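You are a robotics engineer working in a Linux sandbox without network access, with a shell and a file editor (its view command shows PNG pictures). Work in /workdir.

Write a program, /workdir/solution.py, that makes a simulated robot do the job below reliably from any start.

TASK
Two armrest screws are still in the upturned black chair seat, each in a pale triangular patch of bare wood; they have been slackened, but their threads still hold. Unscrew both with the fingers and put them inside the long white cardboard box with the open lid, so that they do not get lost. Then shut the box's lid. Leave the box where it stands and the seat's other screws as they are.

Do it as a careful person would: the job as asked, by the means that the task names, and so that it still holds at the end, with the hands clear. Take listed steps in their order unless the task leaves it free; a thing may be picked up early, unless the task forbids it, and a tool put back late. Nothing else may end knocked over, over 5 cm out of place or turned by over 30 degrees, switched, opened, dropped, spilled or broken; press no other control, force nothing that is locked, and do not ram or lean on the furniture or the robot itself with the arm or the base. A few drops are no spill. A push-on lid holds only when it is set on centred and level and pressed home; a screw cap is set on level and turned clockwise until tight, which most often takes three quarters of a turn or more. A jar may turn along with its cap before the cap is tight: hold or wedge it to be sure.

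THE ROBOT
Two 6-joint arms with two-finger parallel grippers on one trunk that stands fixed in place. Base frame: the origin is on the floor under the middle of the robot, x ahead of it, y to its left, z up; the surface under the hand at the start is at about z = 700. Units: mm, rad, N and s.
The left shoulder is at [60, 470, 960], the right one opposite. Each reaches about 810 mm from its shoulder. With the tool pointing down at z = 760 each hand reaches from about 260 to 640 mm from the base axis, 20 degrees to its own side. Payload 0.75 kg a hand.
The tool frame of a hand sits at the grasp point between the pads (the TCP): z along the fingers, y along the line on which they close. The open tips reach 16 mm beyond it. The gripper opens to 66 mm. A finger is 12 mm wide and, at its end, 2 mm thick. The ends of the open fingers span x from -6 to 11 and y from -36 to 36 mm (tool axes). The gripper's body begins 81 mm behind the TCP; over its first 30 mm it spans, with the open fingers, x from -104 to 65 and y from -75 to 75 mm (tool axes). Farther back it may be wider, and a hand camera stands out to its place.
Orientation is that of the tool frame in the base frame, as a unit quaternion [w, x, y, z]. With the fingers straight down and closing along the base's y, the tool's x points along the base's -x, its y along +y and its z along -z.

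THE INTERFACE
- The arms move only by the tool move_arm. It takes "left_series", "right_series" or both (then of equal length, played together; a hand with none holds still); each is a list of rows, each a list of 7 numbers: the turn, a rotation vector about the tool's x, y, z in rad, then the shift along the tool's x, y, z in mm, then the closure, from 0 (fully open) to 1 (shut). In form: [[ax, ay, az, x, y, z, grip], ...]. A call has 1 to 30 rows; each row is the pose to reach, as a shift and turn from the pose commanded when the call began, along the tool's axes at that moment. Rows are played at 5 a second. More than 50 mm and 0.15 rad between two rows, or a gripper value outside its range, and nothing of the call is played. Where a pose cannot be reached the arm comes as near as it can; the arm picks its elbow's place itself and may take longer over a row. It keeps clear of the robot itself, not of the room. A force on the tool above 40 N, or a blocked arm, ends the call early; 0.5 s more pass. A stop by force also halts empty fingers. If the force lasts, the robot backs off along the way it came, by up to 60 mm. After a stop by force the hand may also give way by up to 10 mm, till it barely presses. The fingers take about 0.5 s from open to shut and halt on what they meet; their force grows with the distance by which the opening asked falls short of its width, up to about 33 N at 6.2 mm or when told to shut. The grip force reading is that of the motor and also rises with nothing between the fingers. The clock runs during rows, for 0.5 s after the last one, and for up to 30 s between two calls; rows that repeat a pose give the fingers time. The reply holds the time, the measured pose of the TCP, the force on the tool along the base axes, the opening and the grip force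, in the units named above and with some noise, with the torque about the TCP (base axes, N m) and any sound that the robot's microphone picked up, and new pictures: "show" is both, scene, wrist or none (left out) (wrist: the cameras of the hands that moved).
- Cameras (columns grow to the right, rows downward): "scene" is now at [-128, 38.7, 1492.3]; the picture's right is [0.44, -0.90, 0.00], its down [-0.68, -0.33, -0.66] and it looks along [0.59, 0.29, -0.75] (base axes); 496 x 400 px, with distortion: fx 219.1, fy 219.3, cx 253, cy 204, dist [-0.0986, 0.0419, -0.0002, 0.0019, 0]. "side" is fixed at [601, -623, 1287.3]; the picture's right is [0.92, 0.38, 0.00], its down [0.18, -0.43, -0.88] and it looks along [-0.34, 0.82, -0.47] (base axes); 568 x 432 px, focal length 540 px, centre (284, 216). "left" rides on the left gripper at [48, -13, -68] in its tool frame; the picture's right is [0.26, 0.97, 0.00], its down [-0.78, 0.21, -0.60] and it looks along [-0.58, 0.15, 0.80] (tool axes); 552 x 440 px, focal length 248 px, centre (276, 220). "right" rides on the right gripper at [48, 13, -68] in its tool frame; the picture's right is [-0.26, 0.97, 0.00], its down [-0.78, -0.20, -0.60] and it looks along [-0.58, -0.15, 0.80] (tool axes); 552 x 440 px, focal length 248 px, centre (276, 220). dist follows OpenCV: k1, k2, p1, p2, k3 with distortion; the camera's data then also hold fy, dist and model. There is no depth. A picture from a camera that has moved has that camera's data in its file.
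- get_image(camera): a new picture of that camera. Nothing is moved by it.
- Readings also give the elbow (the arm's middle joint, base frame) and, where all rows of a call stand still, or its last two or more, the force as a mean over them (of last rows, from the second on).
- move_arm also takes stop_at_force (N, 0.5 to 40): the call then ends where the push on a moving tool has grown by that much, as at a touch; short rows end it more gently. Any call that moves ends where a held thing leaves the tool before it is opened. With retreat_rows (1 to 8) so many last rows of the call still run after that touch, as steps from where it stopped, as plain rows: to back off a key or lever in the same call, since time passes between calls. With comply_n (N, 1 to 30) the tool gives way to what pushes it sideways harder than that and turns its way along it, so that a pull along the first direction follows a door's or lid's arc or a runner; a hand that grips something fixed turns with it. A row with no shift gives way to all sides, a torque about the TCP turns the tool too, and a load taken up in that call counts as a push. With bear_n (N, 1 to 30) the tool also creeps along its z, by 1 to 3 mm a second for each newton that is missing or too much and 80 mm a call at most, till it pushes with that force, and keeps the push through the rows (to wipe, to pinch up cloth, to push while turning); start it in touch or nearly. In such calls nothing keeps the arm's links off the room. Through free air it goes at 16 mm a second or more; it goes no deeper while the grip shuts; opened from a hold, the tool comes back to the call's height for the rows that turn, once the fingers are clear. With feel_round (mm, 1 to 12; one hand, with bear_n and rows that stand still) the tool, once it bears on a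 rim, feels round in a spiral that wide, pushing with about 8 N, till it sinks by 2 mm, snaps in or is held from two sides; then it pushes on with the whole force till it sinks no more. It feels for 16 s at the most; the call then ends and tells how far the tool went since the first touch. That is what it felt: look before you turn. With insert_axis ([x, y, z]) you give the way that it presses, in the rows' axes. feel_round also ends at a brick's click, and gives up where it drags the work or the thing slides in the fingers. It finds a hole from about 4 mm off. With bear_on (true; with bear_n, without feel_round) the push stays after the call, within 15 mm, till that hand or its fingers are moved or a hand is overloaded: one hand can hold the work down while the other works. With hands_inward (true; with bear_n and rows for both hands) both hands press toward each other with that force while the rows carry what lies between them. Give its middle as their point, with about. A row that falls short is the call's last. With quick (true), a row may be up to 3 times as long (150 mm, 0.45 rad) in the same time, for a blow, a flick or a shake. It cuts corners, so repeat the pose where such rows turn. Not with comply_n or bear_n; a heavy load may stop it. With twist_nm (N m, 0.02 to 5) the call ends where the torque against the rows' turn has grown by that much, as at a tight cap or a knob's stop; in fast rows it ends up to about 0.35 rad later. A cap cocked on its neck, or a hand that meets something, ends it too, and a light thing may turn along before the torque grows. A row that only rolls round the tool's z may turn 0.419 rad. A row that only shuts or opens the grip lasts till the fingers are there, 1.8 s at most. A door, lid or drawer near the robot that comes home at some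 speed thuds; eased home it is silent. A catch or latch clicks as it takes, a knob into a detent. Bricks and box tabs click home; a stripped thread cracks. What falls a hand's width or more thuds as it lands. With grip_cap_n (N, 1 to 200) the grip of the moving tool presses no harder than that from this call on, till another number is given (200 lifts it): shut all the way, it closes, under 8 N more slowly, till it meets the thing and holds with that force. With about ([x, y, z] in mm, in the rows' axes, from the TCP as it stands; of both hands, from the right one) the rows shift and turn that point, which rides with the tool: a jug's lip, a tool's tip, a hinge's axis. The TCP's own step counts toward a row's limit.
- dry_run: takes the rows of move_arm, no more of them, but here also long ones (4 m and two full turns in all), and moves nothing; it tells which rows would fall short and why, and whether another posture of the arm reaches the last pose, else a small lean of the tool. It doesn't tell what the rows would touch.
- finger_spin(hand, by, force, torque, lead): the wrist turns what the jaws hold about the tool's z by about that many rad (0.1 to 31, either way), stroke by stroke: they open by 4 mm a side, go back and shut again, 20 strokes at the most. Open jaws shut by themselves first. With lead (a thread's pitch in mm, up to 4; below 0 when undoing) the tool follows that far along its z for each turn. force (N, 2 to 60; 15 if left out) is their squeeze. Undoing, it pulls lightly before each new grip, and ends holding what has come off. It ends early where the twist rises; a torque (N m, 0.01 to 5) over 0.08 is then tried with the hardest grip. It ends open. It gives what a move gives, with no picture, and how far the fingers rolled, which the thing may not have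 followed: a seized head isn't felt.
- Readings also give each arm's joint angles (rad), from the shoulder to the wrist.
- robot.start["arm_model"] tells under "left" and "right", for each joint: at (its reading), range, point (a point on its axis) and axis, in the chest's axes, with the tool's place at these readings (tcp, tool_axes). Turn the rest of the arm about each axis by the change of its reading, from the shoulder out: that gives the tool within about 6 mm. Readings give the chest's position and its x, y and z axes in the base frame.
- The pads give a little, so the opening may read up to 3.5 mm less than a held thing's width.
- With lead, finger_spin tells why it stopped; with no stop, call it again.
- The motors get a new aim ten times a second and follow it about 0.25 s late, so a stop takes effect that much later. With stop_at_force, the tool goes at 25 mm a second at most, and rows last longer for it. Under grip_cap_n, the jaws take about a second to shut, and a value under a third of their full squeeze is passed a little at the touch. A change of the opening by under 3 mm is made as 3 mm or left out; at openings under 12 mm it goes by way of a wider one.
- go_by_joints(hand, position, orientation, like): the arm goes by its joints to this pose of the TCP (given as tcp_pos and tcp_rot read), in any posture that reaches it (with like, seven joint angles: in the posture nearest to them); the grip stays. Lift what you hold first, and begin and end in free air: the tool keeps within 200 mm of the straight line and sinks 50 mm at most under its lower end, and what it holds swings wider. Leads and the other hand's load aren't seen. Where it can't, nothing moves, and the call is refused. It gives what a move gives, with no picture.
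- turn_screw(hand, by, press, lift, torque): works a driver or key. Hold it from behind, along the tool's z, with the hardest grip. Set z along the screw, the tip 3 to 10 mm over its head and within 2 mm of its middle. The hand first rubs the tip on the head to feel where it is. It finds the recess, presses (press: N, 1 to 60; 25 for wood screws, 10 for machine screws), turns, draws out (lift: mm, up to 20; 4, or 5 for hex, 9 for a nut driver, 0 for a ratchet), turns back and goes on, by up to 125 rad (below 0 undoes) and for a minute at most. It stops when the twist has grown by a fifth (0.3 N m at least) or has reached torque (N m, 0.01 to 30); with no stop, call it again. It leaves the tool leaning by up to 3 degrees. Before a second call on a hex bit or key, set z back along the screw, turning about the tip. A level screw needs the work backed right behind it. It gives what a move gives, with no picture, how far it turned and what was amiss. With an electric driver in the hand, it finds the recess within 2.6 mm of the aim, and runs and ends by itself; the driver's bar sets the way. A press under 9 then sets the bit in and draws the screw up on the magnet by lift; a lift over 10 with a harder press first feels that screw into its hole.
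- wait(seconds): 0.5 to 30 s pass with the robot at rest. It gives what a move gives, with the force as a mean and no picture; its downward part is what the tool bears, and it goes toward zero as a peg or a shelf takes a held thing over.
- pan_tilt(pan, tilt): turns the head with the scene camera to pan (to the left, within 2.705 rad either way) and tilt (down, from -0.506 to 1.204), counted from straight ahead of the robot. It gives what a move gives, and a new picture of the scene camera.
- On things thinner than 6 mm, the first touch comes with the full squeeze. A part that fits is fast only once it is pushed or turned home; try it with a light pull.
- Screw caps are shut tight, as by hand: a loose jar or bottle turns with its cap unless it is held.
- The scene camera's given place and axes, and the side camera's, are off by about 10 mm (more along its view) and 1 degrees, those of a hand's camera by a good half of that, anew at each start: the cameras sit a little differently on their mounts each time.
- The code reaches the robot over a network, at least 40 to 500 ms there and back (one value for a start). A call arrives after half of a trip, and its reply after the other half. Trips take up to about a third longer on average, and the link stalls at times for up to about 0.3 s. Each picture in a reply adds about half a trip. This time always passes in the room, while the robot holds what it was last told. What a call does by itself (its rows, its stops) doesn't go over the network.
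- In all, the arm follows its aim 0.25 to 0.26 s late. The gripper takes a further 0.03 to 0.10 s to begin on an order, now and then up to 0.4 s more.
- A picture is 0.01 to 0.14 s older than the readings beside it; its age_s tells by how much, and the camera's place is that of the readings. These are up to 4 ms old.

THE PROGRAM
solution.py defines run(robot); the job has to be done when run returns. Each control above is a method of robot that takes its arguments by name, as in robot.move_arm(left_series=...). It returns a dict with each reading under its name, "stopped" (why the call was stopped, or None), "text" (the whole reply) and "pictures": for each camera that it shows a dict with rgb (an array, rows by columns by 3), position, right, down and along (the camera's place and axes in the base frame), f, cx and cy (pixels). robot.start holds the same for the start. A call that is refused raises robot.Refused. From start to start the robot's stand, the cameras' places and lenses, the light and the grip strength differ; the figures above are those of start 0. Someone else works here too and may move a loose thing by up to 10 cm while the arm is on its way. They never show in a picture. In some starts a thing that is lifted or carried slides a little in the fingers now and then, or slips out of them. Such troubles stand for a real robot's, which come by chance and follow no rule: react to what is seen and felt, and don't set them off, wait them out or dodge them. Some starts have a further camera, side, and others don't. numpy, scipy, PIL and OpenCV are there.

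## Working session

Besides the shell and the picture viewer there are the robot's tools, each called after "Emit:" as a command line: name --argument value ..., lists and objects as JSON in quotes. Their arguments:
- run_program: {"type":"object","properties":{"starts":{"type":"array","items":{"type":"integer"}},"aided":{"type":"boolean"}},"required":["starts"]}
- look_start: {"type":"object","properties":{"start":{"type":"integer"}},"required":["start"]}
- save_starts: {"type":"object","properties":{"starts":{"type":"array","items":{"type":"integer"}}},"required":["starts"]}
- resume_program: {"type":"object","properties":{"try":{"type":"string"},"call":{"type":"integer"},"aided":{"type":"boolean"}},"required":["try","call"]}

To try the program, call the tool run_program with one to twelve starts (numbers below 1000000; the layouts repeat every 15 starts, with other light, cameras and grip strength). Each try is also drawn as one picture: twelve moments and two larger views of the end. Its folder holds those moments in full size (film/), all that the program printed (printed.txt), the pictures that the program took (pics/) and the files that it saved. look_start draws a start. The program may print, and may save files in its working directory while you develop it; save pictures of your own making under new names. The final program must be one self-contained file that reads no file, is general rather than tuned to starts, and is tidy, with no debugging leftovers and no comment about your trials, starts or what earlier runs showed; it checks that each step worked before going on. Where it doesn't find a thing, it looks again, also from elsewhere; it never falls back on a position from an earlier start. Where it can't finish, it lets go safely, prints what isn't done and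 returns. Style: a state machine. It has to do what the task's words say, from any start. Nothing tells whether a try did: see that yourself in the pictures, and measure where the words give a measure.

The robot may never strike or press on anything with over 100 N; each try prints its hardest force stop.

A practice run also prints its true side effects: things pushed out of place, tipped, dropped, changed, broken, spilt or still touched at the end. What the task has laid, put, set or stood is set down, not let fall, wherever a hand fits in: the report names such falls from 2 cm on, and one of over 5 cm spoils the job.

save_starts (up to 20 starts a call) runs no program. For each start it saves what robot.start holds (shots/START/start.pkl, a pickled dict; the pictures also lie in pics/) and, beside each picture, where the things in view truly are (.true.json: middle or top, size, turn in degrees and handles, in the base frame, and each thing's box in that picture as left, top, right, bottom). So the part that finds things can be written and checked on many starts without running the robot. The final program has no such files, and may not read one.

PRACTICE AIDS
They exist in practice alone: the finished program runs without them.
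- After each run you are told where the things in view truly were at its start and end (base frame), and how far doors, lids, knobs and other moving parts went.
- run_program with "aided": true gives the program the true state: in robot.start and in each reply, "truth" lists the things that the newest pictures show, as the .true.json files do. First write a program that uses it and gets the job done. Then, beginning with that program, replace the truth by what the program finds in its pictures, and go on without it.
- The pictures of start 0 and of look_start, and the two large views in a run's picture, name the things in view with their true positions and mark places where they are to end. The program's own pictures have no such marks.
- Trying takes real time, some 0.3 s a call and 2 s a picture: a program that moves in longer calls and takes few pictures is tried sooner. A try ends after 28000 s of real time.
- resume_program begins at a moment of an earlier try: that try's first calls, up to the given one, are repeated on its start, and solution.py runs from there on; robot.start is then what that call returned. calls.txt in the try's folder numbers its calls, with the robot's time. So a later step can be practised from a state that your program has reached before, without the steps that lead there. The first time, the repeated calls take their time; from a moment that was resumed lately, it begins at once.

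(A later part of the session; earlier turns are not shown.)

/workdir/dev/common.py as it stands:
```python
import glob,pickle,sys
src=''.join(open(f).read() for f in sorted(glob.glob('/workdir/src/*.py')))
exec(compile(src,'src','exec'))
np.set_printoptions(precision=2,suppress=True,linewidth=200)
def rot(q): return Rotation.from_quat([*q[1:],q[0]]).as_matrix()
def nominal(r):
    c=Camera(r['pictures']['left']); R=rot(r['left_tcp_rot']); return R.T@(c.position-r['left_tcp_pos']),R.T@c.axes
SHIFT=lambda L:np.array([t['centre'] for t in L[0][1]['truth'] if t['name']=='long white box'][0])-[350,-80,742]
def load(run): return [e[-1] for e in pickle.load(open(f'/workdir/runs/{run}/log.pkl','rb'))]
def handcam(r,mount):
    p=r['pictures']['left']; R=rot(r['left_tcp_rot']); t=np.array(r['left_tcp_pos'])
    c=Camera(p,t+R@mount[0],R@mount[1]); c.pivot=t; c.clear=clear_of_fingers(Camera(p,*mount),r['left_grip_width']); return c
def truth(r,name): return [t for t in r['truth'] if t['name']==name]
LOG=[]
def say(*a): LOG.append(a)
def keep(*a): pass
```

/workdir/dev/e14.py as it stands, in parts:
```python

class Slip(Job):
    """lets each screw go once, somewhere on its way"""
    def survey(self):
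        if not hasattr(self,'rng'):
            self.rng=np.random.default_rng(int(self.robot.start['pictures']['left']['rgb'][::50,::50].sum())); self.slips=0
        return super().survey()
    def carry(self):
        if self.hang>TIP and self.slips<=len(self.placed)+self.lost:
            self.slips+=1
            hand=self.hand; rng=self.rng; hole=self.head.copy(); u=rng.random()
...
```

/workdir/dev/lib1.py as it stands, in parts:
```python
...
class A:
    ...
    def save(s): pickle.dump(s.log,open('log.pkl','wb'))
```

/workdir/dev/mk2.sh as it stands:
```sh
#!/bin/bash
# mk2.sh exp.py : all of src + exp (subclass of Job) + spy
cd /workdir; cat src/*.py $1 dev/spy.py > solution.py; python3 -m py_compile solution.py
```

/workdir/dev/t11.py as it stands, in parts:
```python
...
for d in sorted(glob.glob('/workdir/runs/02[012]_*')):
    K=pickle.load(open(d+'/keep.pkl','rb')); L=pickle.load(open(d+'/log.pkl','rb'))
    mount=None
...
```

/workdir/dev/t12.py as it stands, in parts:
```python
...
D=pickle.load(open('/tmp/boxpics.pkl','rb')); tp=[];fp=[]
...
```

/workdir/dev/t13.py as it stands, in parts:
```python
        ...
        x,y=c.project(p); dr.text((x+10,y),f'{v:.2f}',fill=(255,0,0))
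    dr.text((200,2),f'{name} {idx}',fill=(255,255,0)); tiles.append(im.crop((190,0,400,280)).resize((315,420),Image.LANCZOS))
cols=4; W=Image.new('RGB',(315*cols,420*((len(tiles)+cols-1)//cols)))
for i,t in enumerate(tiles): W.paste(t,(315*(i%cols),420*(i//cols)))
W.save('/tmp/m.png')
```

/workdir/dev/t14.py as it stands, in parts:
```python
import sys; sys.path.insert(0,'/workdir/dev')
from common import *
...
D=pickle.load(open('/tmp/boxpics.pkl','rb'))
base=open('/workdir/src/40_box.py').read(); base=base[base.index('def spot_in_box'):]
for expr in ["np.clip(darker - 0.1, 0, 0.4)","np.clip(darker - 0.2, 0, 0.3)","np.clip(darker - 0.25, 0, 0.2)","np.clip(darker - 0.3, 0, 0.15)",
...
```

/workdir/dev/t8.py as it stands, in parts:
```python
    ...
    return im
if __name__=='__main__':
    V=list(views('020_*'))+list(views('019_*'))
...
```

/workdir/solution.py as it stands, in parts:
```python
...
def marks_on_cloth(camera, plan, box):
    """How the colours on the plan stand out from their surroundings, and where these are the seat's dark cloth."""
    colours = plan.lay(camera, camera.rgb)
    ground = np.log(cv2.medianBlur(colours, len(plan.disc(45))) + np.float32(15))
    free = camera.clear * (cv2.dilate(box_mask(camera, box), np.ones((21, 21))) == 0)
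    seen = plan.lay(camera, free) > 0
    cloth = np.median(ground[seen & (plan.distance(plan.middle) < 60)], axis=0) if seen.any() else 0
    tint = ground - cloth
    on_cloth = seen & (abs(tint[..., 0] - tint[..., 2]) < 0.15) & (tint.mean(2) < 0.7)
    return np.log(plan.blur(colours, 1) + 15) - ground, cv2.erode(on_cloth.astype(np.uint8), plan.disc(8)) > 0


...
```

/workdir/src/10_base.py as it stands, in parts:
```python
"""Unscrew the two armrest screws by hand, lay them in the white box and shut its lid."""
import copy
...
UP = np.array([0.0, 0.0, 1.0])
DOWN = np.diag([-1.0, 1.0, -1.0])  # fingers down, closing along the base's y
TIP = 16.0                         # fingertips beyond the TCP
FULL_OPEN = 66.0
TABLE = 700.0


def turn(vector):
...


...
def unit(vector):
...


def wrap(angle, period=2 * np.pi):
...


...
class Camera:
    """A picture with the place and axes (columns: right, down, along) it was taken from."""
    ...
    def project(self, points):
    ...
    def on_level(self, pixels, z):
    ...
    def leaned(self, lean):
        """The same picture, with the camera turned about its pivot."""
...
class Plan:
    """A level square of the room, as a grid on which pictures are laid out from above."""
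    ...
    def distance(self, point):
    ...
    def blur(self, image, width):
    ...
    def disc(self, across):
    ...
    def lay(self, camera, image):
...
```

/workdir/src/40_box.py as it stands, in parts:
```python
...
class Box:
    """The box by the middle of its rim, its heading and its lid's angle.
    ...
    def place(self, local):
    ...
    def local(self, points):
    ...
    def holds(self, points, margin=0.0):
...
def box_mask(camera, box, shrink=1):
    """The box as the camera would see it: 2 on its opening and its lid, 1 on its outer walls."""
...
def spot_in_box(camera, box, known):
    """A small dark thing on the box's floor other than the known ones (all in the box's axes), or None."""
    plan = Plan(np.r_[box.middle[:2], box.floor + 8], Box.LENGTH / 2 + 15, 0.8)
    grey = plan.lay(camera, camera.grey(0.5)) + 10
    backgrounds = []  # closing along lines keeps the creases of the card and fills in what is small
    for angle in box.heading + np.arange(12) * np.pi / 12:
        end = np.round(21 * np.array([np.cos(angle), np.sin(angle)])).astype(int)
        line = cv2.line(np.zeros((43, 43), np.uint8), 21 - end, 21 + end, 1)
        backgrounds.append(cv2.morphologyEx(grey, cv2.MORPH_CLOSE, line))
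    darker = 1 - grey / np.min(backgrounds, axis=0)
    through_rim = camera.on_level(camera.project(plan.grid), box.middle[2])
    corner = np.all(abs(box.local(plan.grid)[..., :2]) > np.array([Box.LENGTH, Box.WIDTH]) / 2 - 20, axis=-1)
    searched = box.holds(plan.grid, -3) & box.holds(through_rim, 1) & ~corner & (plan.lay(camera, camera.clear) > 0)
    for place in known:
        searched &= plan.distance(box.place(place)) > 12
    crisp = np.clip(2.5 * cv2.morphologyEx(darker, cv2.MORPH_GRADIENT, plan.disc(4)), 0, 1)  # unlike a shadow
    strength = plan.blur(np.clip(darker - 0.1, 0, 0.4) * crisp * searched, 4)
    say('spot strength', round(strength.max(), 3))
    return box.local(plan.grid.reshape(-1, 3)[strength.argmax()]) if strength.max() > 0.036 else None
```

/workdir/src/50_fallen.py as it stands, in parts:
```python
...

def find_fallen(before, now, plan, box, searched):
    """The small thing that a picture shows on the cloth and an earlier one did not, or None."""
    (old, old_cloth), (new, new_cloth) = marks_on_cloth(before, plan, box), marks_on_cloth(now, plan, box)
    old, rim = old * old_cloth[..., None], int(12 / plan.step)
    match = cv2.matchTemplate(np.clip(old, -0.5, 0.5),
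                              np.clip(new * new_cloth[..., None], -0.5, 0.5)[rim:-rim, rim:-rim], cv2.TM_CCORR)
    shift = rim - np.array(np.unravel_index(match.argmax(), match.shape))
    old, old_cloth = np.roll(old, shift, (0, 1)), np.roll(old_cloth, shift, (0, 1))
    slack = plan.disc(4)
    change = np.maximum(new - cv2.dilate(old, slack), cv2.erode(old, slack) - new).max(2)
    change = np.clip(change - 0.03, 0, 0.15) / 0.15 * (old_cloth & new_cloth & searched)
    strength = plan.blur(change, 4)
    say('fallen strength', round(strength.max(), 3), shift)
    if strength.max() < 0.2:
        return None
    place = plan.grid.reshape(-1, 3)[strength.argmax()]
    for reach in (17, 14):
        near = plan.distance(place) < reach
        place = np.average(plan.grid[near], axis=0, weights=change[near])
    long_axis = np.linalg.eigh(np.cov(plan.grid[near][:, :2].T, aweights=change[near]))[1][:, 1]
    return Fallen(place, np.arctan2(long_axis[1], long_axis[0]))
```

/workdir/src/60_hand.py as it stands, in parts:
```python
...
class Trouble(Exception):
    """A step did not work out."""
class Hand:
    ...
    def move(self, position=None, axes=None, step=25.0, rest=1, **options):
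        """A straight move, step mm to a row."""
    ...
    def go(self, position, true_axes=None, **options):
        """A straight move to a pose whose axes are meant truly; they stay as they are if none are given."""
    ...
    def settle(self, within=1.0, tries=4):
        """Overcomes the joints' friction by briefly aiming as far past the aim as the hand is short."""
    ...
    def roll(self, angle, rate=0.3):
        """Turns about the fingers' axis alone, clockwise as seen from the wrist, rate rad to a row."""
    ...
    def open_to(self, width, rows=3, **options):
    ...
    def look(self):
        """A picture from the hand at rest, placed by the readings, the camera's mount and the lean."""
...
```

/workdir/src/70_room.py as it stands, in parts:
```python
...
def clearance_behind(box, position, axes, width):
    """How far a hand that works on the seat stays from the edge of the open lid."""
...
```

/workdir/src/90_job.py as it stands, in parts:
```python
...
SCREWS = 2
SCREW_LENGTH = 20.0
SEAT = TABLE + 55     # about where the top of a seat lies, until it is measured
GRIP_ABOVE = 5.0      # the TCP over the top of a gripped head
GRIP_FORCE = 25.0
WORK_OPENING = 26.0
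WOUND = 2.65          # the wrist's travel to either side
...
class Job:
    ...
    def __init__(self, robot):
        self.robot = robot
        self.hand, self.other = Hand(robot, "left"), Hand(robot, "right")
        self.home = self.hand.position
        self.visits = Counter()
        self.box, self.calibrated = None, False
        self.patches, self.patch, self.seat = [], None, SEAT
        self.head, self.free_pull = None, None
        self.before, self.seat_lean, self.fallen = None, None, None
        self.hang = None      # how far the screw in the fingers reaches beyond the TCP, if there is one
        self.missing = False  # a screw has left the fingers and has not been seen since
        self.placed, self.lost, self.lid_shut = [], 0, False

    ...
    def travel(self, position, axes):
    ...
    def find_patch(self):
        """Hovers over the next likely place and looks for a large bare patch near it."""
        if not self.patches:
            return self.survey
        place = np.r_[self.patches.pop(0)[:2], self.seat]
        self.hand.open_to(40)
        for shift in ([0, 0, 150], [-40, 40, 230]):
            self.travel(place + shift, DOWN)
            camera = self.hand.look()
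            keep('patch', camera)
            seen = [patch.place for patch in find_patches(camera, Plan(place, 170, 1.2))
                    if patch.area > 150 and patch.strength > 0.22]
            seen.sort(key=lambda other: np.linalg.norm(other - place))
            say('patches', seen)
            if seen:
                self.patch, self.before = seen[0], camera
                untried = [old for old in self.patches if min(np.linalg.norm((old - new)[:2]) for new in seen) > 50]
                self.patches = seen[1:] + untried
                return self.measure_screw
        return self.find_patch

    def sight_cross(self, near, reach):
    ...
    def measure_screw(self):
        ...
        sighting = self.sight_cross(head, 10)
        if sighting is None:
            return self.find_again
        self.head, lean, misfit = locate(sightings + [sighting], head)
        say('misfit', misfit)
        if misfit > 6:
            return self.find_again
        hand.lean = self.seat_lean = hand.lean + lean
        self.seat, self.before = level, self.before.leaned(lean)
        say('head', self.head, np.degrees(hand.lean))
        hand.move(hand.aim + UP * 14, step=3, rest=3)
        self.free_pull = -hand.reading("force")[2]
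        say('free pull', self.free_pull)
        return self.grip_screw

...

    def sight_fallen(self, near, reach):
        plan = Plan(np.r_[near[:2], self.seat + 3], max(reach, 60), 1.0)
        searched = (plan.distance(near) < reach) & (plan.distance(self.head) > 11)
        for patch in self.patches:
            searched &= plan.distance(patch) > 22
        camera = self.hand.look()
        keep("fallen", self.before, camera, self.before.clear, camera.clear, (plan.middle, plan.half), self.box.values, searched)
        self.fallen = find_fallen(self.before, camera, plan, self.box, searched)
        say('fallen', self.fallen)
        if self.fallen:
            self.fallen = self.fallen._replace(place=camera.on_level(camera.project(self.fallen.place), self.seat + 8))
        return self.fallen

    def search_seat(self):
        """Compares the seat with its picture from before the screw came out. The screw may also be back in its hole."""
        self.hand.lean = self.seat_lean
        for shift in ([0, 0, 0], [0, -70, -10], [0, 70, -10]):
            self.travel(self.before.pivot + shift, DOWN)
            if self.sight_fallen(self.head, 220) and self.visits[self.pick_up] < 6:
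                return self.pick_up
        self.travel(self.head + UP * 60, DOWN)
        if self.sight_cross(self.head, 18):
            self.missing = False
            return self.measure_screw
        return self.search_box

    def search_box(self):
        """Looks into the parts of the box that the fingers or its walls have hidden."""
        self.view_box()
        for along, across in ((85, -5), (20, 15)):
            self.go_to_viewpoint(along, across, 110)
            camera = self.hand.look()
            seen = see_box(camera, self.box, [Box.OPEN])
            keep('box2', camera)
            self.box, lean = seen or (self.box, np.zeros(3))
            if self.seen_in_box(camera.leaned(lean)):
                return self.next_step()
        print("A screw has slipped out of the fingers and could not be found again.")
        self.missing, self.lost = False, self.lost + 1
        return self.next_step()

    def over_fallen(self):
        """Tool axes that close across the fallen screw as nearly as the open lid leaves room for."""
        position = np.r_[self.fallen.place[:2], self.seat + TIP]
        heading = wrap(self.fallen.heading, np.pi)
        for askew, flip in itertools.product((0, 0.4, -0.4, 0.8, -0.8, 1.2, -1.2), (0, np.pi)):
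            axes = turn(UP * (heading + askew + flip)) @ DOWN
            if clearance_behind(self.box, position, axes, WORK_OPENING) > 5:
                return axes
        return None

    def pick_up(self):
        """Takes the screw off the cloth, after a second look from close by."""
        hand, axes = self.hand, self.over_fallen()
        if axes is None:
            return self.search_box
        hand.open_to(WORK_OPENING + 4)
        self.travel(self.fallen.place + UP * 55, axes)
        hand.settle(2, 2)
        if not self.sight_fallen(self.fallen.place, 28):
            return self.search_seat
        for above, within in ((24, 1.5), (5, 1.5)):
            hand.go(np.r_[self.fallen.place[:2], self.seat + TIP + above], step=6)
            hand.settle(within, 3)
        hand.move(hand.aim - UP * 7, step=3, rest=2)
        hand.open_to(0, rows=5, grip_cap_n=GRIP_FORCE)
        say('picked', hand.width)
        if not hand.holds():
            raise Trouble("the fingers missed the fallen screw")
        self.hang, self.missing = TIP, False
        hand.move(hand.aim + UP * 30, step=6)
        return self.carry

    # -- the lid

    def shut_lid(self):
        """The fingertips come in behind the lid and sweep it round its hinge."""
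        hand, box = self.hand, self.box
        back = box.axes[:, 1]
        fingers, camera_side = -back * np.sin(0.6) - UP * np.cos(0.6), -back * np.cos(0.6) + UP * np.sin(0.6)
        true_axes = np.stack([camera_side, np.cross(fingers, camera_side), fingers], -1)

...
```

```bash
cd /workdir && cat > dev/t15.py <<'E'
# t15.py run [near|far]: change maps of the 'fallen' looks
import sys; sys.path.insert(0,'/workdir/dev')
from common import *
import common
from PIL import Image, ImageDraw
base=open('/workdir/src/50_fallen.py').read().replace("    say('fallen strength'","    DBG.update(locals())\n    say('fallen strength'")
g=dict(vars(common)); g['DBG']={}; exec(base,g)
def cases(run):
    for d in sorted(glob.glob(f'/workdir/runs/{run}_*')):
        K=pickle.load(open(d+'/keep.pkl','rb')); L=pickle.load(open(d+'/log.pkl','rb'))
        for k in K:
            if k[0]!='fallen': continue
            b,n=Camera(**k[2]),Camera(**k[3]); b.clear,n.clear=k[4],k[5]
            yield d.split('_')[-1],k[1],b,n,Plan(k[6][0],k[6][1],1.0),Box(k[7]),k[8],truth(L[k[1]-1][2],'armrest screw')
if __name__=='__main__':
    tiles=[]
    for name,idx,b,n,plan,box,searched,T in cases(sys.argv[1]):
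        if (plan.half>100)!=(sys.argv[2]=='far'): continue
        if len(sys.argv)>3 and f'{name[5:]}:{idx}' not in sys.argv[3:]: continue
        f=g['find_fallen'](b,n,plan,box,searched); D=g['DBG']
        print(name,idx,LOG[-1],f and f.place,[(t['centre'],t['tilt']) for t in T if t['centre'][2]>740])
        if sys.argv[2]=='near' and f is None: continue
        ims=[plan.lay(b,b.rgb),plan.lay(n,n.rgb),np.dstack([D['change']*255,D['change']*255,(D['old_cloth']&D['new_cloth']&searched)*90]).astype(np.uint8)]
        if sys.argv[2]=='near': ims=[i[30:-30,30:-30] for i in ims[1:]]; sc=3; off=30
        else: ims=[i[:300,150:400] for i in ims]; sc=1.6; off=0
        ims[:-1]=[np.clip(i*1.8,0,255).astype(np.uint8) for i in ims[:-1]]
        im=Image.fromarray(np.hstack(ims)); im=im.resize((int(im.width*sc),int(im.height*sc)),Image.BICUBIC); dr=ImageDraw.Draw(im); dr.text((2,2),f'{name} {idx}',fill=(255,0,0))
        if f and off:
            c=((f.place-plan.middle)[:2]+plan.half-off+0.5)*sc; e=25*np.array([np.cos(f.heading),np.sin(f.heading)])
            dr.ellipse([*(c-3),*(c+3)],outline=(255,0,0)); dr.line([*(c+e*1.5),*(c+2.5*e)],fill=(255,0,0))
        tiles.append(im)
    w,h=tiles[0].size; cols=max(1,1300//w); W=Image.new('RGB',(w*cols,h*((len(tiles)+cols-1)//cols)))
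    for i,t in enumerate(tiles): W.paste(t,(w*(i%cols),h*(i//cols)))
    W.save('/tmp/m.png')
E
python3 dev/t15.py 024 far | cut -c1-170 | head -9;  python3 dev/t15.py 024 near >/dev/null; cp /tmp/m.png /tmp/m2.png; python3 dev/t15.py 024 far 0:$(python3 dev/t15.py 024 far | head -1 | awk '{print $2}') 0:$(python3 dev/t15.py 024 far | sed -n 5p | awk '{print $2}') > /dev/null
```

```text
start0 64 ('fallen strength', np.float32(0.436), array([0, 0])) [340.66 135.59 759.76] [([280.0, 316.0, 766.0], 0), ([287.0, 195.0, 762.0], 0)]
start0 73 ('fallen strength', np.float32(0.234), array([0, 0])) [348.93 129.86 759.76] [([280.0, 316.0, 766.0], 0), ([287.0, 195.0, 762.0], 0)]
start0 82 ('fallen strength', np.float32(0.185), array([0, 0])) None [([280.0, 316.0, 766.0], 0), ([287.0, 195.0, 762.0], 0)]
start0 85 ('fallen strength', np.float32(0.195), array([-2,  3])) None [([280.0, 316.0, 766.0], 0), ([287.0, 195.0, 762.0], 0)]
start0 89 ('fallen strength', np.float32(0.333), array([ 2, -4])) [278.14 230.51 759.76] [([280.0, 316.0, 766.0], 0)]
start0 99 ('fallen strength', np.float32(0.3), array([0, 0])) [348.34 131.11 759.76] [([280.0, 316.0, 766.0], 0), ([287.0, 195.0, 762.0], 0)]
start0 109 ('fallen strength', np.float32(0.214), array([ 0, -1])) [282.19 324.02 759.76] [([280.0, 316.0, 766.0], 0), ([287.0, 195.0, 762.0], 0)]
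start0 115 ('fallen strength', np.float32(0.323), array([0, 0])) [346.86 136.35 759.76] [([280.0, 316.0, 766.0], 0), ([287.0, 195.0, 762.0], 0)]
start0 124 ('fallen strength', np.float32(0.292), array([0, 0])) [348.48 130.34 759.76] [([280.0, 316.0, 766.0], 0), ([287.0, 195.0, 762.0], 0)]
```

View /tmp/m.png

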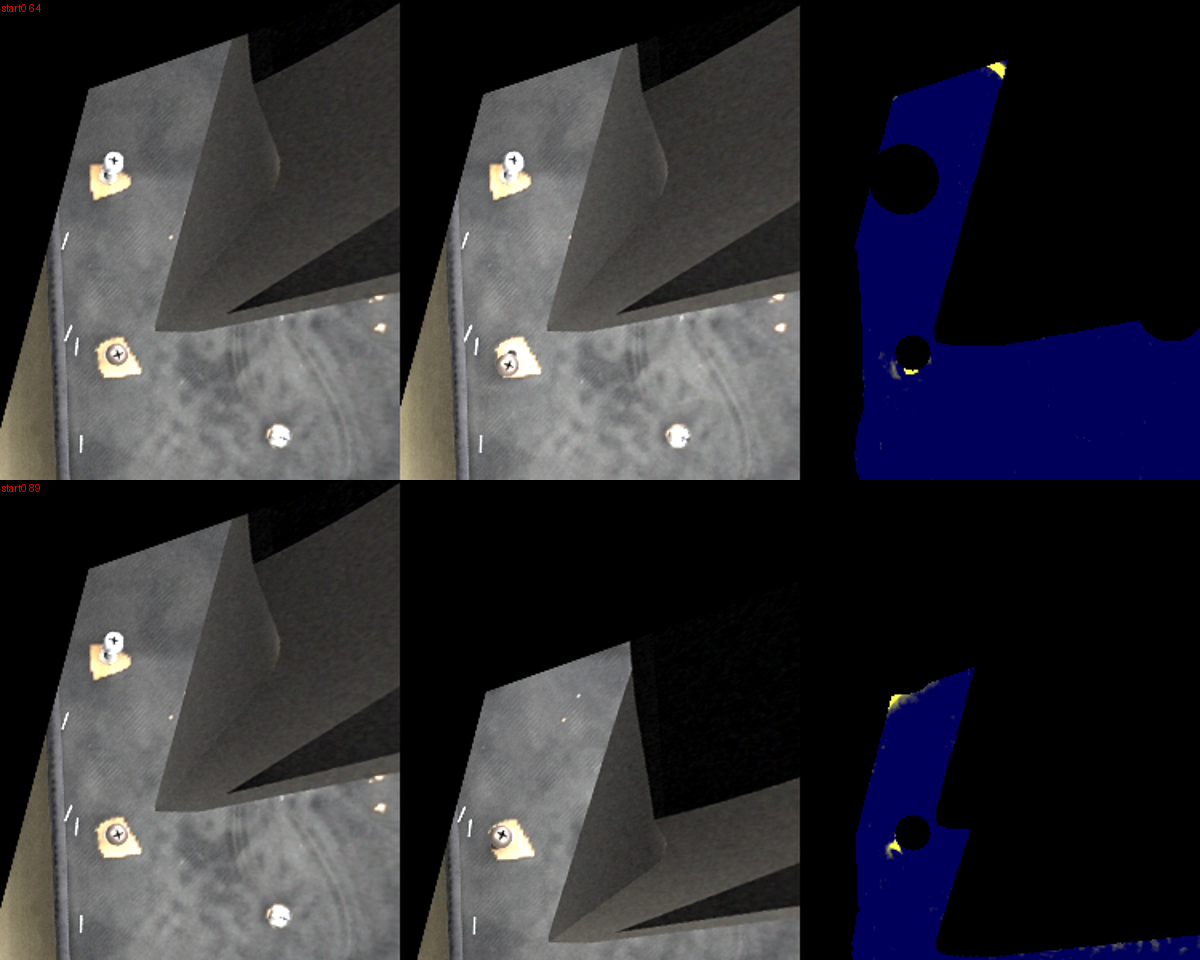

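View /tmp/m2.png

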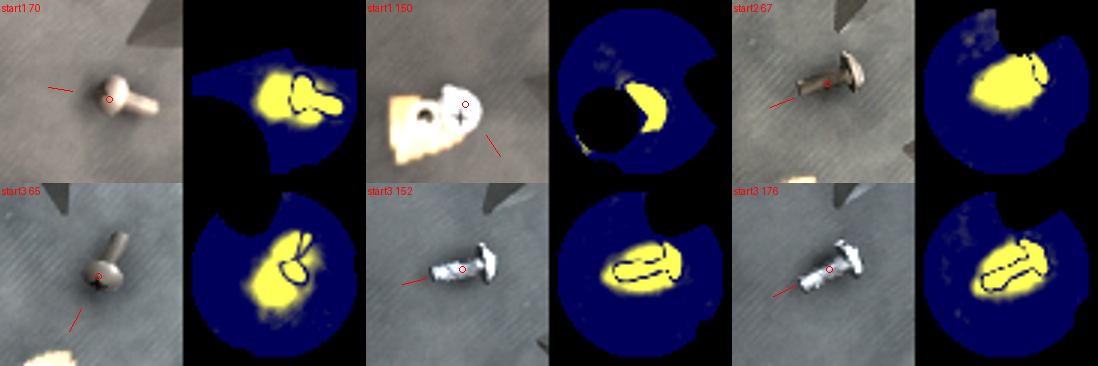

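```bash
cd /workdir && cat > src/50_fallen.py <<'E'


# ---------------------------------------------------------------- seeing a screw that has fallen on the seat

Fallen = namedtuple("Fallen", "head heading")


def marks_on_cloth(camera, plan, box):
    """How the colours on the plan stand out from their surroundings, and where these are the seat's dark cloth."""
    colours = plan.lay(camera, camera.rgb)
    free = camera.clear * (cv2.dilate(box_mask(camera, box), np.ones((21, 21))) == 0)
    seen = plan.lay(camera, free) > 0
    middle = seen & (plan.distance(plan.middle) < 60)
    cloth = np.median(colours[middle], axis=0) if middle.any() else np.zeros(3)
    colours[~seen] = cloth
    ground = np.log(cv2.medianBlur(colours, len(plan.disc(45))) + np.float32(15))
    tint = ground - np.log(cloth + 15)
    on_cloth = seen & (abs(tint[..., 0] - tint[..., 2]) < 0.15) & (tint.mean(2) < 0.7)
    on_cloth = cv2.erode(on_cloth.astype(np.uint8), plan.disc(6)) > 0
    return (np.log(plan.blur(colours, 0.7) + 15) - ground) * on_cloth[..., None], on_cloth


def changes_on_cloth(earlier, now, plan, box):
    """What a picture shows on the cloth that the earlier ones did not, and where both could see."""
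    (new, new_cloth), (old, old_cloth) = marks_on_cloth(now, plan, box), marks_on_cloth(earlier[0], plan, box)
    for camera in earlier[1:]:
        marks, cloth = marks_on_cloth(camera, plan, box)
        old, old_cloth = np.where(old_cloth[..., None], old, marks), old_cloth | cloth
    rim = int(12 / plan.step)
    match = cv2.matchTemplate(np.clip(old, -0.5, 0.5), np.clip(new, -0.5, 0.5)[rim:-rim, rim:-rim], cv2.TM_CCORR)
    shift = rim - np.array(np.unravel_index(match.argmax(), match.shape))
    old, old_cloth = np.roll(old, shift, (0, 1)), np.roll(old_cloth, shift, (0, 1))
    return new - np.clip(new, cv2.erode(old, plan.disc(4)), cv2.dilate(old, plan.disc(4))), old_cloth & new_cloth


def loose_screws():
    """The ways a loose screw comes to rest: height of its foot, the way to its head, and the heading to grip across."""
    yield 0.0, UP, 0.0
    yield SCREW_LENGTH, -UP, 0.0
    for heading in np.arange(24) * np.pi / 12:
        yield 2.5, turn(UP * heading) @ unit(np.array([1, 0, 0.25])), heading


def silhouette(camera, plan, foot, way):
    """The cells of the plan that a screw would hide."""
    side = unit(np.cross(way, [0.3, 0.8, 0.5]))
    circle = turn(np.arange(12)[:, None] * np.pi / 6 * way) @ side
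    mask = np.zeros(plan.grid.shape[:2], np.uint8)
    for part in (((0, 3.0), (16, 3.0)), ((16, 6.5), (18, 5.5), (SCREW_LENGTH, 2.0))):
        points = np.concatenate([foot + length * way + radius * circle for length, radius in part])
        cells = (camera.on_level(camera.project(points), plan.middle[2]) - plan.middle)[:, :2] / plan.step + plan.half
        cv2.fillConvexPoly(mask, cv2.convexHull((cells * 8).astype(np.int32)), 1, shift=3)
    return mask.astype(np.float32)


def find_fallen(earlier, now, plan, box, searched):
    """The screw that a picture shows on the cloth and the earlier ones did not, or None."""
    change, seen = changes_on_cloth(earlier, now, plan, box)
    searched = searched & seen
    strength = plan.blur(np.clip((abs(change).max(2) - 0.03) / 0.15, 0, 1) * searched, 4)
    say('fallen strength', round(strength.max(), 3))
    if strength.max() < 0.2:
        return None
    near = plan.grid.reshape(-1, 3)[strength.argmax()]
    crisp = cv2.morphologyEx(change, cv2.MORPH_GRADIENT, plan.disc(2)).max(2)
    unlike_shadow = np.maximum.reduce([change.max(2) / 0.1, abs(change[..., 0] - change[..., 2]) / 0.1, crisp / 0.3])
    evidence = ((np.clip(unlike_shadow, 0, 1) - 0.4) * searched).astype(np.float32)
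    window, best = Plan(near, 26, plan.step), (-np.inf, None)
    for height, way, heading in loose_screws():
        foot = near + UP * height - way * [1, 1, 0] * SCREW_LENGTH / 2
        score = cv2.filter2D(evidence, -1, silhouette(now, window, foot, way)) - 1e3 * (plan.distance(near) > 14)
        if score.max() > best[0]:
            best = score.max(), Fallen(foot + 17 * way + plan.grid.reshape(-1, 3)[score.argmax()] - near, heading)
    say('fallen score', round(best[0]))
    return best[1]
E
python3 - <<'E'
p='/workdir/src/10_base.py'
s=open(p).read()
s=s.replace("TABLE = 700.0\n","TABLE = 700.0\nSCREW_LENGTH = 20.0\n")
open(p,'w').write(s)
p='/workdir/src/90_job.py'
s=open(p).read()
def rep(a,b,n=1):
    global s
    assert s.count(a)==n,(a,s.count(a))
    s=s.replace(a,b)
rep("SCREW_LENGTH = 20.0\n","")
rep("self.before, self.seat_lean, self.fallen = None, None, None","self.earlier, self.seat_lean, self.fallen = [], None, None")
rep("self.patch, self.before = seen[0], camera","self.patch, self.earlier = seen[0], [camera]")
rep("self.seat, self.before = level, self.before.leaned(lean)","self.seat = level\n        self.earlier = [camera.leaned(lean) for camera in self.earlier[:1] + [camera for camera, _ in sightings]]")
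i=s.index("    def sight_fallen"); j=s.index("    def search_box")
s=s[:i]+'''    def sight_fallen(self, near, reach):
        plan = Plan(np.r_[near[:2], self.seat], max(reach, 60), 1.0)
        searched = (plan.distance(near) < reach) & (plan.distance(self.head) > 11)
        for patch in self.patches:
            searched &= plan.distance(patch) > 24
        camera = self.hand.look()
        keep("fallen", [(dict(picture=c.picture, position=c.position, axes=c.axes), c.clear) for c in self.earlier + [camera]], (plan.middle, plan.half), self.box.values, searched)
        self.fallen = find_fallen(self.earlier, camera, plan, self.box, searched)
        say('fallen', self.fallen and (self.fallen.head, round(np.degrees(self.fallen.heading))))
        return self.fallen

    def search_seat(self):
        """The screw may stand on its patch again. Else the seat is compared with its earlier pictures."""
        self.hand.lean = self.seat_lean
        self.hand.open_to(40)
        self.travel(self.head + UP * 60, DOWN)
        if self.sight_cross(self.head, 16):
            self.missing = False
            return self.measure_screw
        toward_box = (self.box.middle - self.head) * [1, 1, 0]
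        for share, aside in ((0, 0), (0.25, 40), (-0.2, 20), (0.4, 0)):
            self.travel(self.head + share * toward_box + [aside, 0, 140], DOWN)
            if self.sight_fallen(self.head, 220) and self.visits[self.pick_up] < 8:
                return self.pick_up
        return self.search_box

'''+s[j:]
i=s.index("    def over_fallen"); j=s.index("    # -- the lid")
s=s[:i]+'''    def over_fallen(self):
        """Tool axes that close across the fallen screw as nearly as the open lid leaves room for."""
        position = np.r_[self.fallen.head[:2], self.seat + TIP]
        heading = wrap(self.fallen.heading, np.pi)
        for askew, flip in itertools.product((0, 0.4, -0.4, 0.8, -0.8, 1.2, -1.2), (0, np.pi)):
            axes = turn(UP * (heading + askew + flip)) @ DOWN
            if clearance_behind(self.box, position, axes, WORK_OPENING) > 5:
                return axes
        return None

    def pick_up(self):
        """Takes the screw off the cloth by its head, after a second look from close by."""
        hand, axes = self.hand, self.over_fallen()
        if axes is None:
            return self.search_box
        self.travel(self.fallen.head + UP * 55, axes)
        hand.settle(2, 2)
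        if not self.sight_fallen(self.fallen.head, 32):
            return self.search_seat
        axes = self.over_fallen()
        if axes is None or axes[:, 0] @ hand.axes[:, 0] < 0.8:
            return self.pick_up
        hand.open_to(WORK_OPENING)
        grip = np.r_[self.fallen.head[:2], max(self.fallen.head[2] + 8, self.seat + TIP)] - PAD_ASIDE * axes[:, 0]
        for above in (26, 4):
            hand.go(grip + UP * above, axes, step=6)
            hand.settle(1.5, 3)
        hand.move(hand.aim - UP * 6, step=3, rest=2)
        hand.open_to(0, rows=5, grip_cap_n=GRIP_FORCE)
        say('picked', hand.width, hand.position - grip)
        if not hand.holds():
            raise Trouble("the fingers missed the fallen screw")
        self.hang, self.missing = hand.position[2] - self.seat, False
        hand.move(hand.aim + UP * 30, step=6)
        return self.carry

'''+s[j:]
rep("GRIP_FORCE = 25.0\n","PAD_ASIDE = 2.0       # the middle of a fingertip from the TCP, along the tool's x\nGRIP_FORCE = 25.0\n")
open(p,'w').write(s)

p='/workdir/src/40_box.py'
s=open(p).read()
rep('''        searched &= plan.distance(box.place(place)) > 12
''','''        searched &= plan.distance(box.place(place)) > 13
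''')
rep('''    return box.local(plan.grid.reshape(-1, 3)[strength.argmax()]) if strength.max() > 0.036 else None
''','''    if strength.max() < 0.036:
        return None
    near = plan.distance(plan.grid.reshape(-1, 3)[strength.argmax()]) < 20
    return box.local(np.average(plan.grid[near], axis=0, weights=strength[near]))
''')
open(p,'w').write(s)
E
python3 dev/t12.py
cat > dev/t15.py <<'E'
# t15.py run[,run] near|far [start:idx ...]: maps of the 'fallen' looks
import sys; sys.path.insert(0,'/workdir/dev')
from common import *
import common
from PIL import Image, ImageDraw
base=open('/workdir/src/50_fallen.py').read().replace("    say('fallen strength'","    DBG.clear(); DBG.update(locals())\n    say('fallen strength'").replace("    say('fallen score'","    DBG.update(locals())\n    say('fallen score'")
g=dict(vars(common)); g['DBG']={}; exec(base,g)
def cam(d,clear): c=Camera(**d); c.clear=clear; return c
def cases(runs):
  for run in runs.split(','):
    for d in sorted(glob.glob(f'/workdir/runs/{run}_*')):
        K=pickle.load(open(d+'/keep.pkl','rb')); L=pickle.load(open(d+'/log.pkl','rb'))
        for k in K:
            if k[0]!='fallen': continue
            if len(k)==9: C=[cam(k[2],k[4]),cam(k[3],k[5])]; rest=k[6:]; rest=((rest[0][0]-UP*3,rest[0][1]),*rest[1:])
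            else: C=[cam(*x) for x in k[2]]; rest=k[3:]
            yield d.split('_')[-1],k[1],C[:-1],C[-1],Plan(rest[0][0],rest[0][1],1.0),Box(rest[1]),rest[2],truth(L[k[1]-1][2],'armrest screw')
if __name__=='__main__':
    tiles=[]
    for name,idx,b,n,plan,box,searched,T in cases(sys.argv[1]):
        if (plan.half>100)!=(sys.argv[2]=='far'): continue
        if len(sys.argv)>3 and f'{name[5:]}:{idx}' not in sys.argv[3:]: continue
        LOG.clear(); f=g['find_fallen'](b,n,plan,box,searched); D=g['DBG']
        print(name,idx,[float(round(l[1],2)) for l in LOG].__repr__()[:22],f and (f.head.round(),round(np.degrees(f.heading))),[(*map(int,t['centre']),t['tilt']) for t in T if t['centre'][2]>740])
        if sys.argv[2]=='near' and f is None: continue
        ch=np.clip((abs(D['change']).max(2)-0.03)/0.15,0,1)*D['searched'] if sys.argv[2]=='far' else np.clip((D['evidence']+0.4)*D['searched'],0,1)
        ims=[plan.lay(n,n.rgb),np.dstack([ch*255,ch*255,D['searched']*90]).astype(np.uint8)]
        if sys.argv[2]=='near': ims=[i[34:-34,34:-34] for i in ims]; sc=3; off=34
        else: ims=[i[:300,150:350] for i in ims]; sc=1.05; off=0
        ims[:-1]=[np.clip(i*1.6,0,255).astype(np.uint8) for i in ims[:-1]]
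        im=Image.fromarray(np.hstack(ims)); im=im.resize((int(im.width*sc),int(im.height*sc)),Image.BICUBIC); dr=ImageDraw.Draw(im); dr.text((2,2),f'{name} {idx}',fill=(255,0,0))
        if f and off:
            h=n.on_level(n.project(f.head),plan.middle[2])
            c=((h-plan.middle)[:2]+plan.half-off+0.5)*sc; e=-25*np.array([np.cos(f.heading),np.sin(f.heading)])
            dr.ellipse([*(c-3),*(c+3)],outline=(255,0,0))
            if 5<f.head[2]-plan.middle[2]<10: dr.line([*(c+e*1.5),*(c+2.5*e)],fill=(255,0,0))
        tiles.append(im)
    w,h=tiles[0].size; cols=max(1,1300//w); W=Image.new('RGB',(w*cols,h*((len(tiles)+cols-1)//cols)))
    for i,t in enumerate(tiles): W.paste(t,(w*(i%cols),h*(i//cols)))
    W.save('/tmp/m.png')
E
time python3 dev/t15.py 024 far | cut -c1-150; python3 dev/t15.py 024 near | cut -c1-150
```

```text
[0.06 0.07 0.07 0.08 0.08 0.08 0.09 0.1  0.1  0.1  0.1  0.11 0.11 0.15 0.16 0.18 0.18 0.19 0.19 0.19]
[0.01 0.01 0.01 0.01 0.01 0.01 0.01 0.01 0.01 0.01 0.01 0.01 0.01 0.01 0.01]
start0 64 [0.1899999976158142] None [(280, 316, 766, 0), (287, 195, 762, 0)]
start0 73 [0.20999999344348907,  (array([295., 314., 763.]), 315) [(280, 316, 766, 0), (287, 195, 762, 0)]
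start0 82 [0.1899999976158142] None [(280, 316, 766, 0), (287, 195, 762, 0)]
start0 85 [0.3700000047683716, 5 (array([248., 296., 763.]), 90) [(280, 316, 766, 0), (287, 195, 762, 0)]
start0 89 [0.25999999046325684,  (array([290., 317., 763.]), 345) [(280, 316, 766, 0)]
start0 99 [0.20000000298023224,  (array([294., 315., 763.]), 315) [(280, 316, 766, 0), (287, 195, 762, 0)]
start0 109 [0.23000000417232513,  (array([294., 315., 763.]), 315) [(280, 316, 766, 0), (287, 195, 762, 0)]
start0 115 [0.18000000715255737] None [(280, 316, 766, 0), (287, 195, 762, 0)]
start0 124 [0.20999999344348907,  (array([294., 315., 763.]), 315) [(280, 316, 766, 0), (287, 195, 762, 0)]
start0 127 [0.3100000023841858, 8 (array([306., 374., 763.]), 90) [(280, 316, 766, 0), (287, 195, 762, 0)]
start0 131 [0.3400000035762787, 2 (array([277., 321., 774.]), 0) [(280, 316, 766, 0)]
start0 253 [0.5400000214576721, 5 (array([296., 194., 774.]), 0) [(292, 192, 760, 69)]
start0 256 [0.7599999904632568, 1 (array([314.,  75., 764.]), 270) [(292, 192, 760, 69)]
start0 259 [0.44999998807907104,  (array([293., 200., 774.]), 0) [(292, 192, 760, 69)]
start1 64 [0.8999999761581421, 1 (array([356., 258., 763.]), 195) [(337, 295, 762, 0), (368, 260, 761, 76)]
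start1 146 [0.8199999928474426, 1 (array([345., 292., 774.]), 0) [(345, 287, 766, 0)]
start2 62 [0.9200000166893005, 9 (array([354., 316., 763.]), 345) [(347, 316, 761, 76), (337, 245, 762, 0)]
start3 60 [0.8399999737739563, 9 (array([301., 280., 763.]), 120) [(305, 271, 761, 76), (286, 195, 762, 0)]
start3 146 [0.800000011920929, 10 (array([310., 140., 763.]), 345) [(301, 139, 761, 76)]
start3 171 [0.8399999737739563, 1 (array([304., 139., 763.]), 330) [(295, 139, 761, 76)]
start0 69 [0.10000000149011612] None [(287, 195, 762, 0), (280, 316, 766, 0)]
start0 78 [0.0] None [(280, 316, 766, 0)]
start0 95 [0.17000000178813934] None [(280, 316, 766, 0)]
start0 105 [0.0] None [(280, 316, 766, 0)]
start0 113 [0.12999999523162842] None [(280, 316, 766, 0)]
start0 120 [0.0] None [(280, 316, 766, 0)]
start1 70 [0.8600000143051147, 1 (array([362., 266., 763.]), 195) [(368, 260, 761, 76), (337, 295, 762, 0)]
start1 150 [0.6399999856948853, 8 (array([346., 293., 774.]), 0) [(345, 287, 766, 0)]
start2 67 [0.949999988079071, 10 (array([354., 313., 763.]), 345) [(347, 316, 761, 76), (337, 245, 762, 0)]
start3 65 [0.8700000047683716, 1 (array([302., 280., 763.]), 120) [(305, 271, 761, 76), (286, 195, 762, 0)]
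start3 152 [0.8299999833106995, 1 (array([310., 140., 763.]), 345) [(301, 139, 761, 76)]
start3 176 [0.8500000238418579, 1 (array([304., 139., 763.]), 330) [(295, 139, 761, 76)]
real	0m10.616s
user	0m10.551s
sys	0m0.234s
```

View /tmp/m.png

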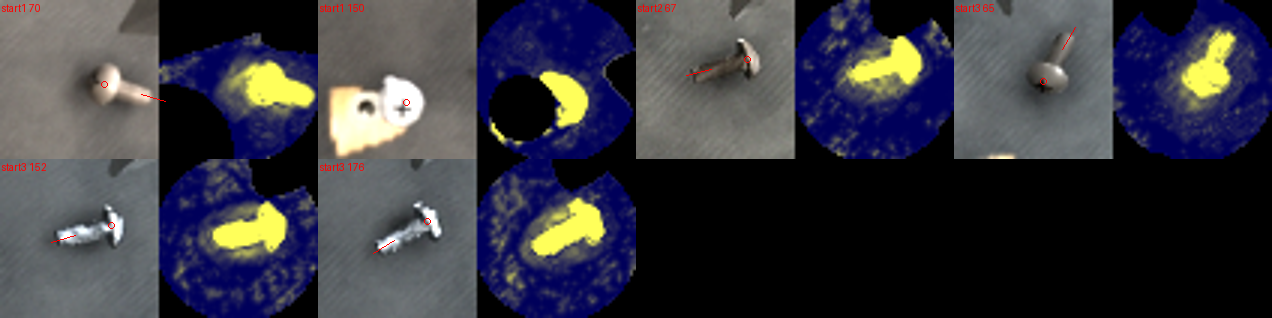

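```bash
cd /workdir && cp /tmp/m.png /tmp/m2.png && sleep 1 && python3 - <<'E'
import subprocess
subprocess.run("sed 's#/tmp/m.png#/tmp/m3.png#; s/i\\[:300,150:350\\]/i[60:360,150:350]/; s/sc=1.05/sc=1.6/' dev/t15.py > /tmp/t15b.py && python3 /tmp/t15b.py 024 far 0:85 0:127 0:256 0:253 > /dev/null",shell=True)
E
```

```text
(no output)
```

View /tmp/m3.png

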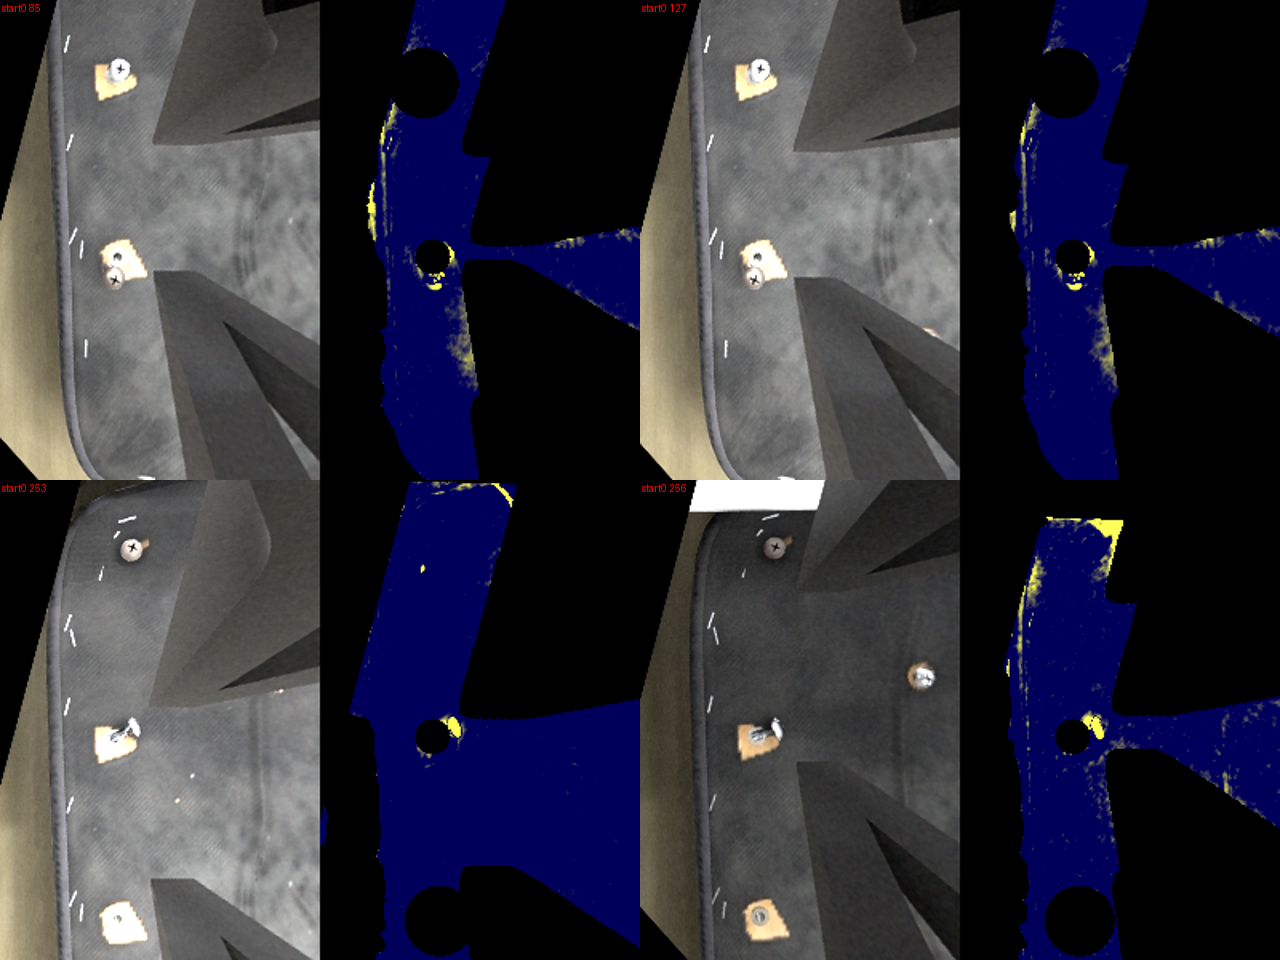

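```bash
cd /workdir && python3 - <<'E'
p='/workdir/src/50_fallen.py'
s=open(p).read()
i=s.index("def marks_on_cloth"); j=s.index("def loose_screws")
s=s[:i]+'''def lay_cloth(camera, plan, box):
    """The logarithm of the colours on the plan, and where these belong to the seat's dark cloth or lie on it."""
    colours = np.log(plan.blur(plan.lay(camera, camera.rgb), 0.7) + 15)
    free = camera.clear * (cv2.dilate(box_mask(camera, box), np.ones((21, 21))) == 0)
    seen = cv2.erode(plan.lay(camera, free), plan.disc(4)) > 0
    middle = seen & (plan.distance(plan.middle) < 70)
    if not middle.any():
        return colours, middle
    tint = plan.blur(colours, 2) - np.median(colours[middle], axis=0)
    cloth = seen & (abs(tint[..., 0] - tint[..., 2]) < 0.12) & (tint.mean(2) < 0.7)
    cloth = cv2.morphologyEx(cv2.erode(cloth.astype(np.uint8), plan.disc(8)), cv2.MORPH_CLOSE, plan.disc(56))
    return colours, seen & (cloth > 0)


def changes_on_cloth(earlier, now, plan, box):
    """What a picture shows on the cloth that none of the earlier ones did, and where they can tell."""
    def detail(colours, cloth):
        return np.clip(colours - plan.blur(colours, 4), -0.3, 0.3) * cv2.erode(cloth * np.float32(1), plan.disc(8))[..., None]

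    new, new_cloth = lay_cloth(now, plan, box)
    least, rim = np.full_like(new, np.inf), int(12 / plan.step)
    for camera in earlier:
        old, old_cloth = lay_cloth(camera, plan, box)
        match = cv2.matchTemplate(detail(old, old_cloth), detail(new, new_cloth)[rim:-rim, rim:-rim], cv2.TM_CCORR)
        shift = rim - np.array(np.unravel_index(match.argmax(), match.shape))
        old, both = np.roll(old, shift, (0, 1)), np.roll(old_cloth, shift, (0, 1)) & new_cloth
        if not both.any():
            continue
        light = np.where(both[..., None], new - old, np.median((new - old)[both], axis=0))
        old = old + cv2.medianBlur(np.uint8(np.clip(128 + 100 * light, 0, 255)), len(plan.disc(45))) / np.float32(100) - 1.28
        change = new - np.clip(new, cv2.erode(old, plan.disc(4)), cv2.dilate(old, plan.disc(4)))
        smaller = both & (abs(change).max(2) < abs(least).max(2))
        least[smaller] = change[smaller]
    return np.nan_to_num(least, posinf=0), np.isfinite(least[..., 0])


'''+s[j:]
s=s.replace('''    strength = plan.blur(np.clip((abs(change).max(2) - 0.03) / 0.15, 0, 1) * searched, 4)
''','''    crisp = cv2.morphologyEx(change, cv2.MORPH_GRADIENT, plan.disc(2)).max(2)
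    unlike_shadow = np.maximum.reduce([change.max(2) / 0.1, abs(change[..., 0] - change[..., 2]) / 0.1, crisp / 0.3])
    strength = plan.blur(np.clip(2 * unlike_shadow - 0.8, 0, 1) * searched, 4)
''')
s=s.replace('''    crisp = cv2.morphologyEx(change, cv2.MORPH_GRADIENT, plan.disc(2)).max(2)
    unlike_shadow = np.maximum.reduce([change.max(2) / 0.1, abs(change[..., 0] - change[..., 2]) / 0.1, crisp / 0.3])
    evidence''','''    evidence''')
open(p,'w').write(s)
E
sed -i "s/ch=np.clip((abs(D\['change'\]).max(2)-0.03)\/0.15,0,1)/ch=np.clip(2*D['unlike_shadow']-0.8,0,1)/; s/\[float(round(l\[1\],2)) for l in LOG\].__repr__()\[:22\]/' '.join(f'{l[1]:.2f}' for l in LOG)/" dev/t15.py
time python3 dev/t15.py 024 far | cut -c1-150; python3 dev/t15.py 024 near | cut -c1-150; dev/mk2.sh dev/e14.py
```

```text
start0 64 0.26 17.00 (array([295., 314., 763.]), 315) [(280, 316, 766, 0), (287, 195, 762, 0)]
start0 73 0.26 18.00 (array([284., 322., 763.]), 135) [(280, 316, 766, 0), (287, 195, 762, 0)]
start0 82 0.25 17.00 (array([293., 312., 763.]), 300) [(280, 316, 766, 0), (287, 195, 762, 0)]
start0 85 0.47 38.00 (array([288., 325., 763.]), 135) [(280, 316, 766, 0), (287, 195, 762, 0)]
start0 89 0.25 15.00 (array([287., 311., 763.]), 315) [(280, 316, 766, 0)]
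start0 99 0.26 17.00 (array([285., 323., 763.]), 120) [(280, 316, 766, 0), (287, 195, 762, 0)]
start0 109 0.29 21.00 (array([284., 323., 763.]), 120) [(280, 316, 766, 0), (287, 195, 762, 0)]
start0 115 0.25 17.00 (array([283., 319., 774.]), 0) [(280, 316, 766, 0), (287, 195, 762, 0)]
start0 124 0.26 18.00 (array([284., 322., 763.]), 135) [(280, 316, 766, 0), (287, 195, 762, 0)]
start0 127 0.44 41.00 (array([297., 310., 763.]), 300) [(280, 316, 766, 0), (287, 195, 762, 0)]
start0 131 0.27 16.00 (array([290., 317., 763.]), 345) [(280, 316, 766, 0)]
start0 253 0.59 54.00 (array([296., 193., 774.]), 0) [(292, 192, 760, 69)]
start0 256 0.63 61.00 (array([300., 190., 760.]), 0) [(292, 192, 760, 69)]
start0 259 0.51 46.00 (array([293., 200., 774.]), 0) [(292, 192, 760, 69)]
start1 64 0.81 123.00 (array([355., 258., 763.]), 195) [(337, 295, 762, 0), (368, 260, 761, 76)]
start1 146 0.85 103.00 (array([345., 292., 774.]), 0) [(345, 287, 766, 0)]
start2 62 0.70 93.00 (array([354., 316., 763.]), 345) [(347, 316, 761, 76), (337, 245, 762, 0)]
start3 60 0.78 102.00 (array([301., 280., 763.]), 120) [(305, 271, 761, 76), (286, 195, 762, 0)]
start3 146 0.76 106.00 (array([310., 141., 763.]), 345) [(301, 139, 761, 76)]
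start3 171 0.75 110.00 (array([304., 139., 763.]), 330) [(295, 139, 761, 76)]
start0 69 0.23 16.00 (array([351., 137., 763.]), 30) [(287, 195, 762, 0), (280, 316, 766, 0)]
start0 78 0.01 None [(280, 316, 766, 0)]
start0 95 0.00 None [(280, 316, 766, 0)]
start0 105 0.04 None [(280, 316, 766, 0)]
start0 113 0.13 None [(280, 316, 766, 0)]
start0 120 0.07 None [(280, 316, 766, 0)]
start1 70 0.85 117.00 (array([362., 266., 763.]), 195) [(368, 260, 761, 76), (337, 295, 762, 0)]
start1 150 0.71 89.00 (array([345., 292., 774.]), 0) [(345, 287, 766, 0)]
start2 67 0.75 107.00 (array([354., 313., 763.]), 345) [(347, 316, 761, 76), (337, 245, 762, 0)]
start3 65 0.80 109.00 (array([302., 280., 763.]), 120) [(305, 271, 761, 76), (286, 195, 762, 0)]
start3 152 0.78 117.00 (array([310., 140., 763.]), 345) [(301, 139, 761, 76)]
start3 176 0.79 118.00 (array([304., 139., 763.]), 330) [(295, 139, 761, 76)]
real	0m12.923s
user	0m12.882s
sys	0m0.272s
```

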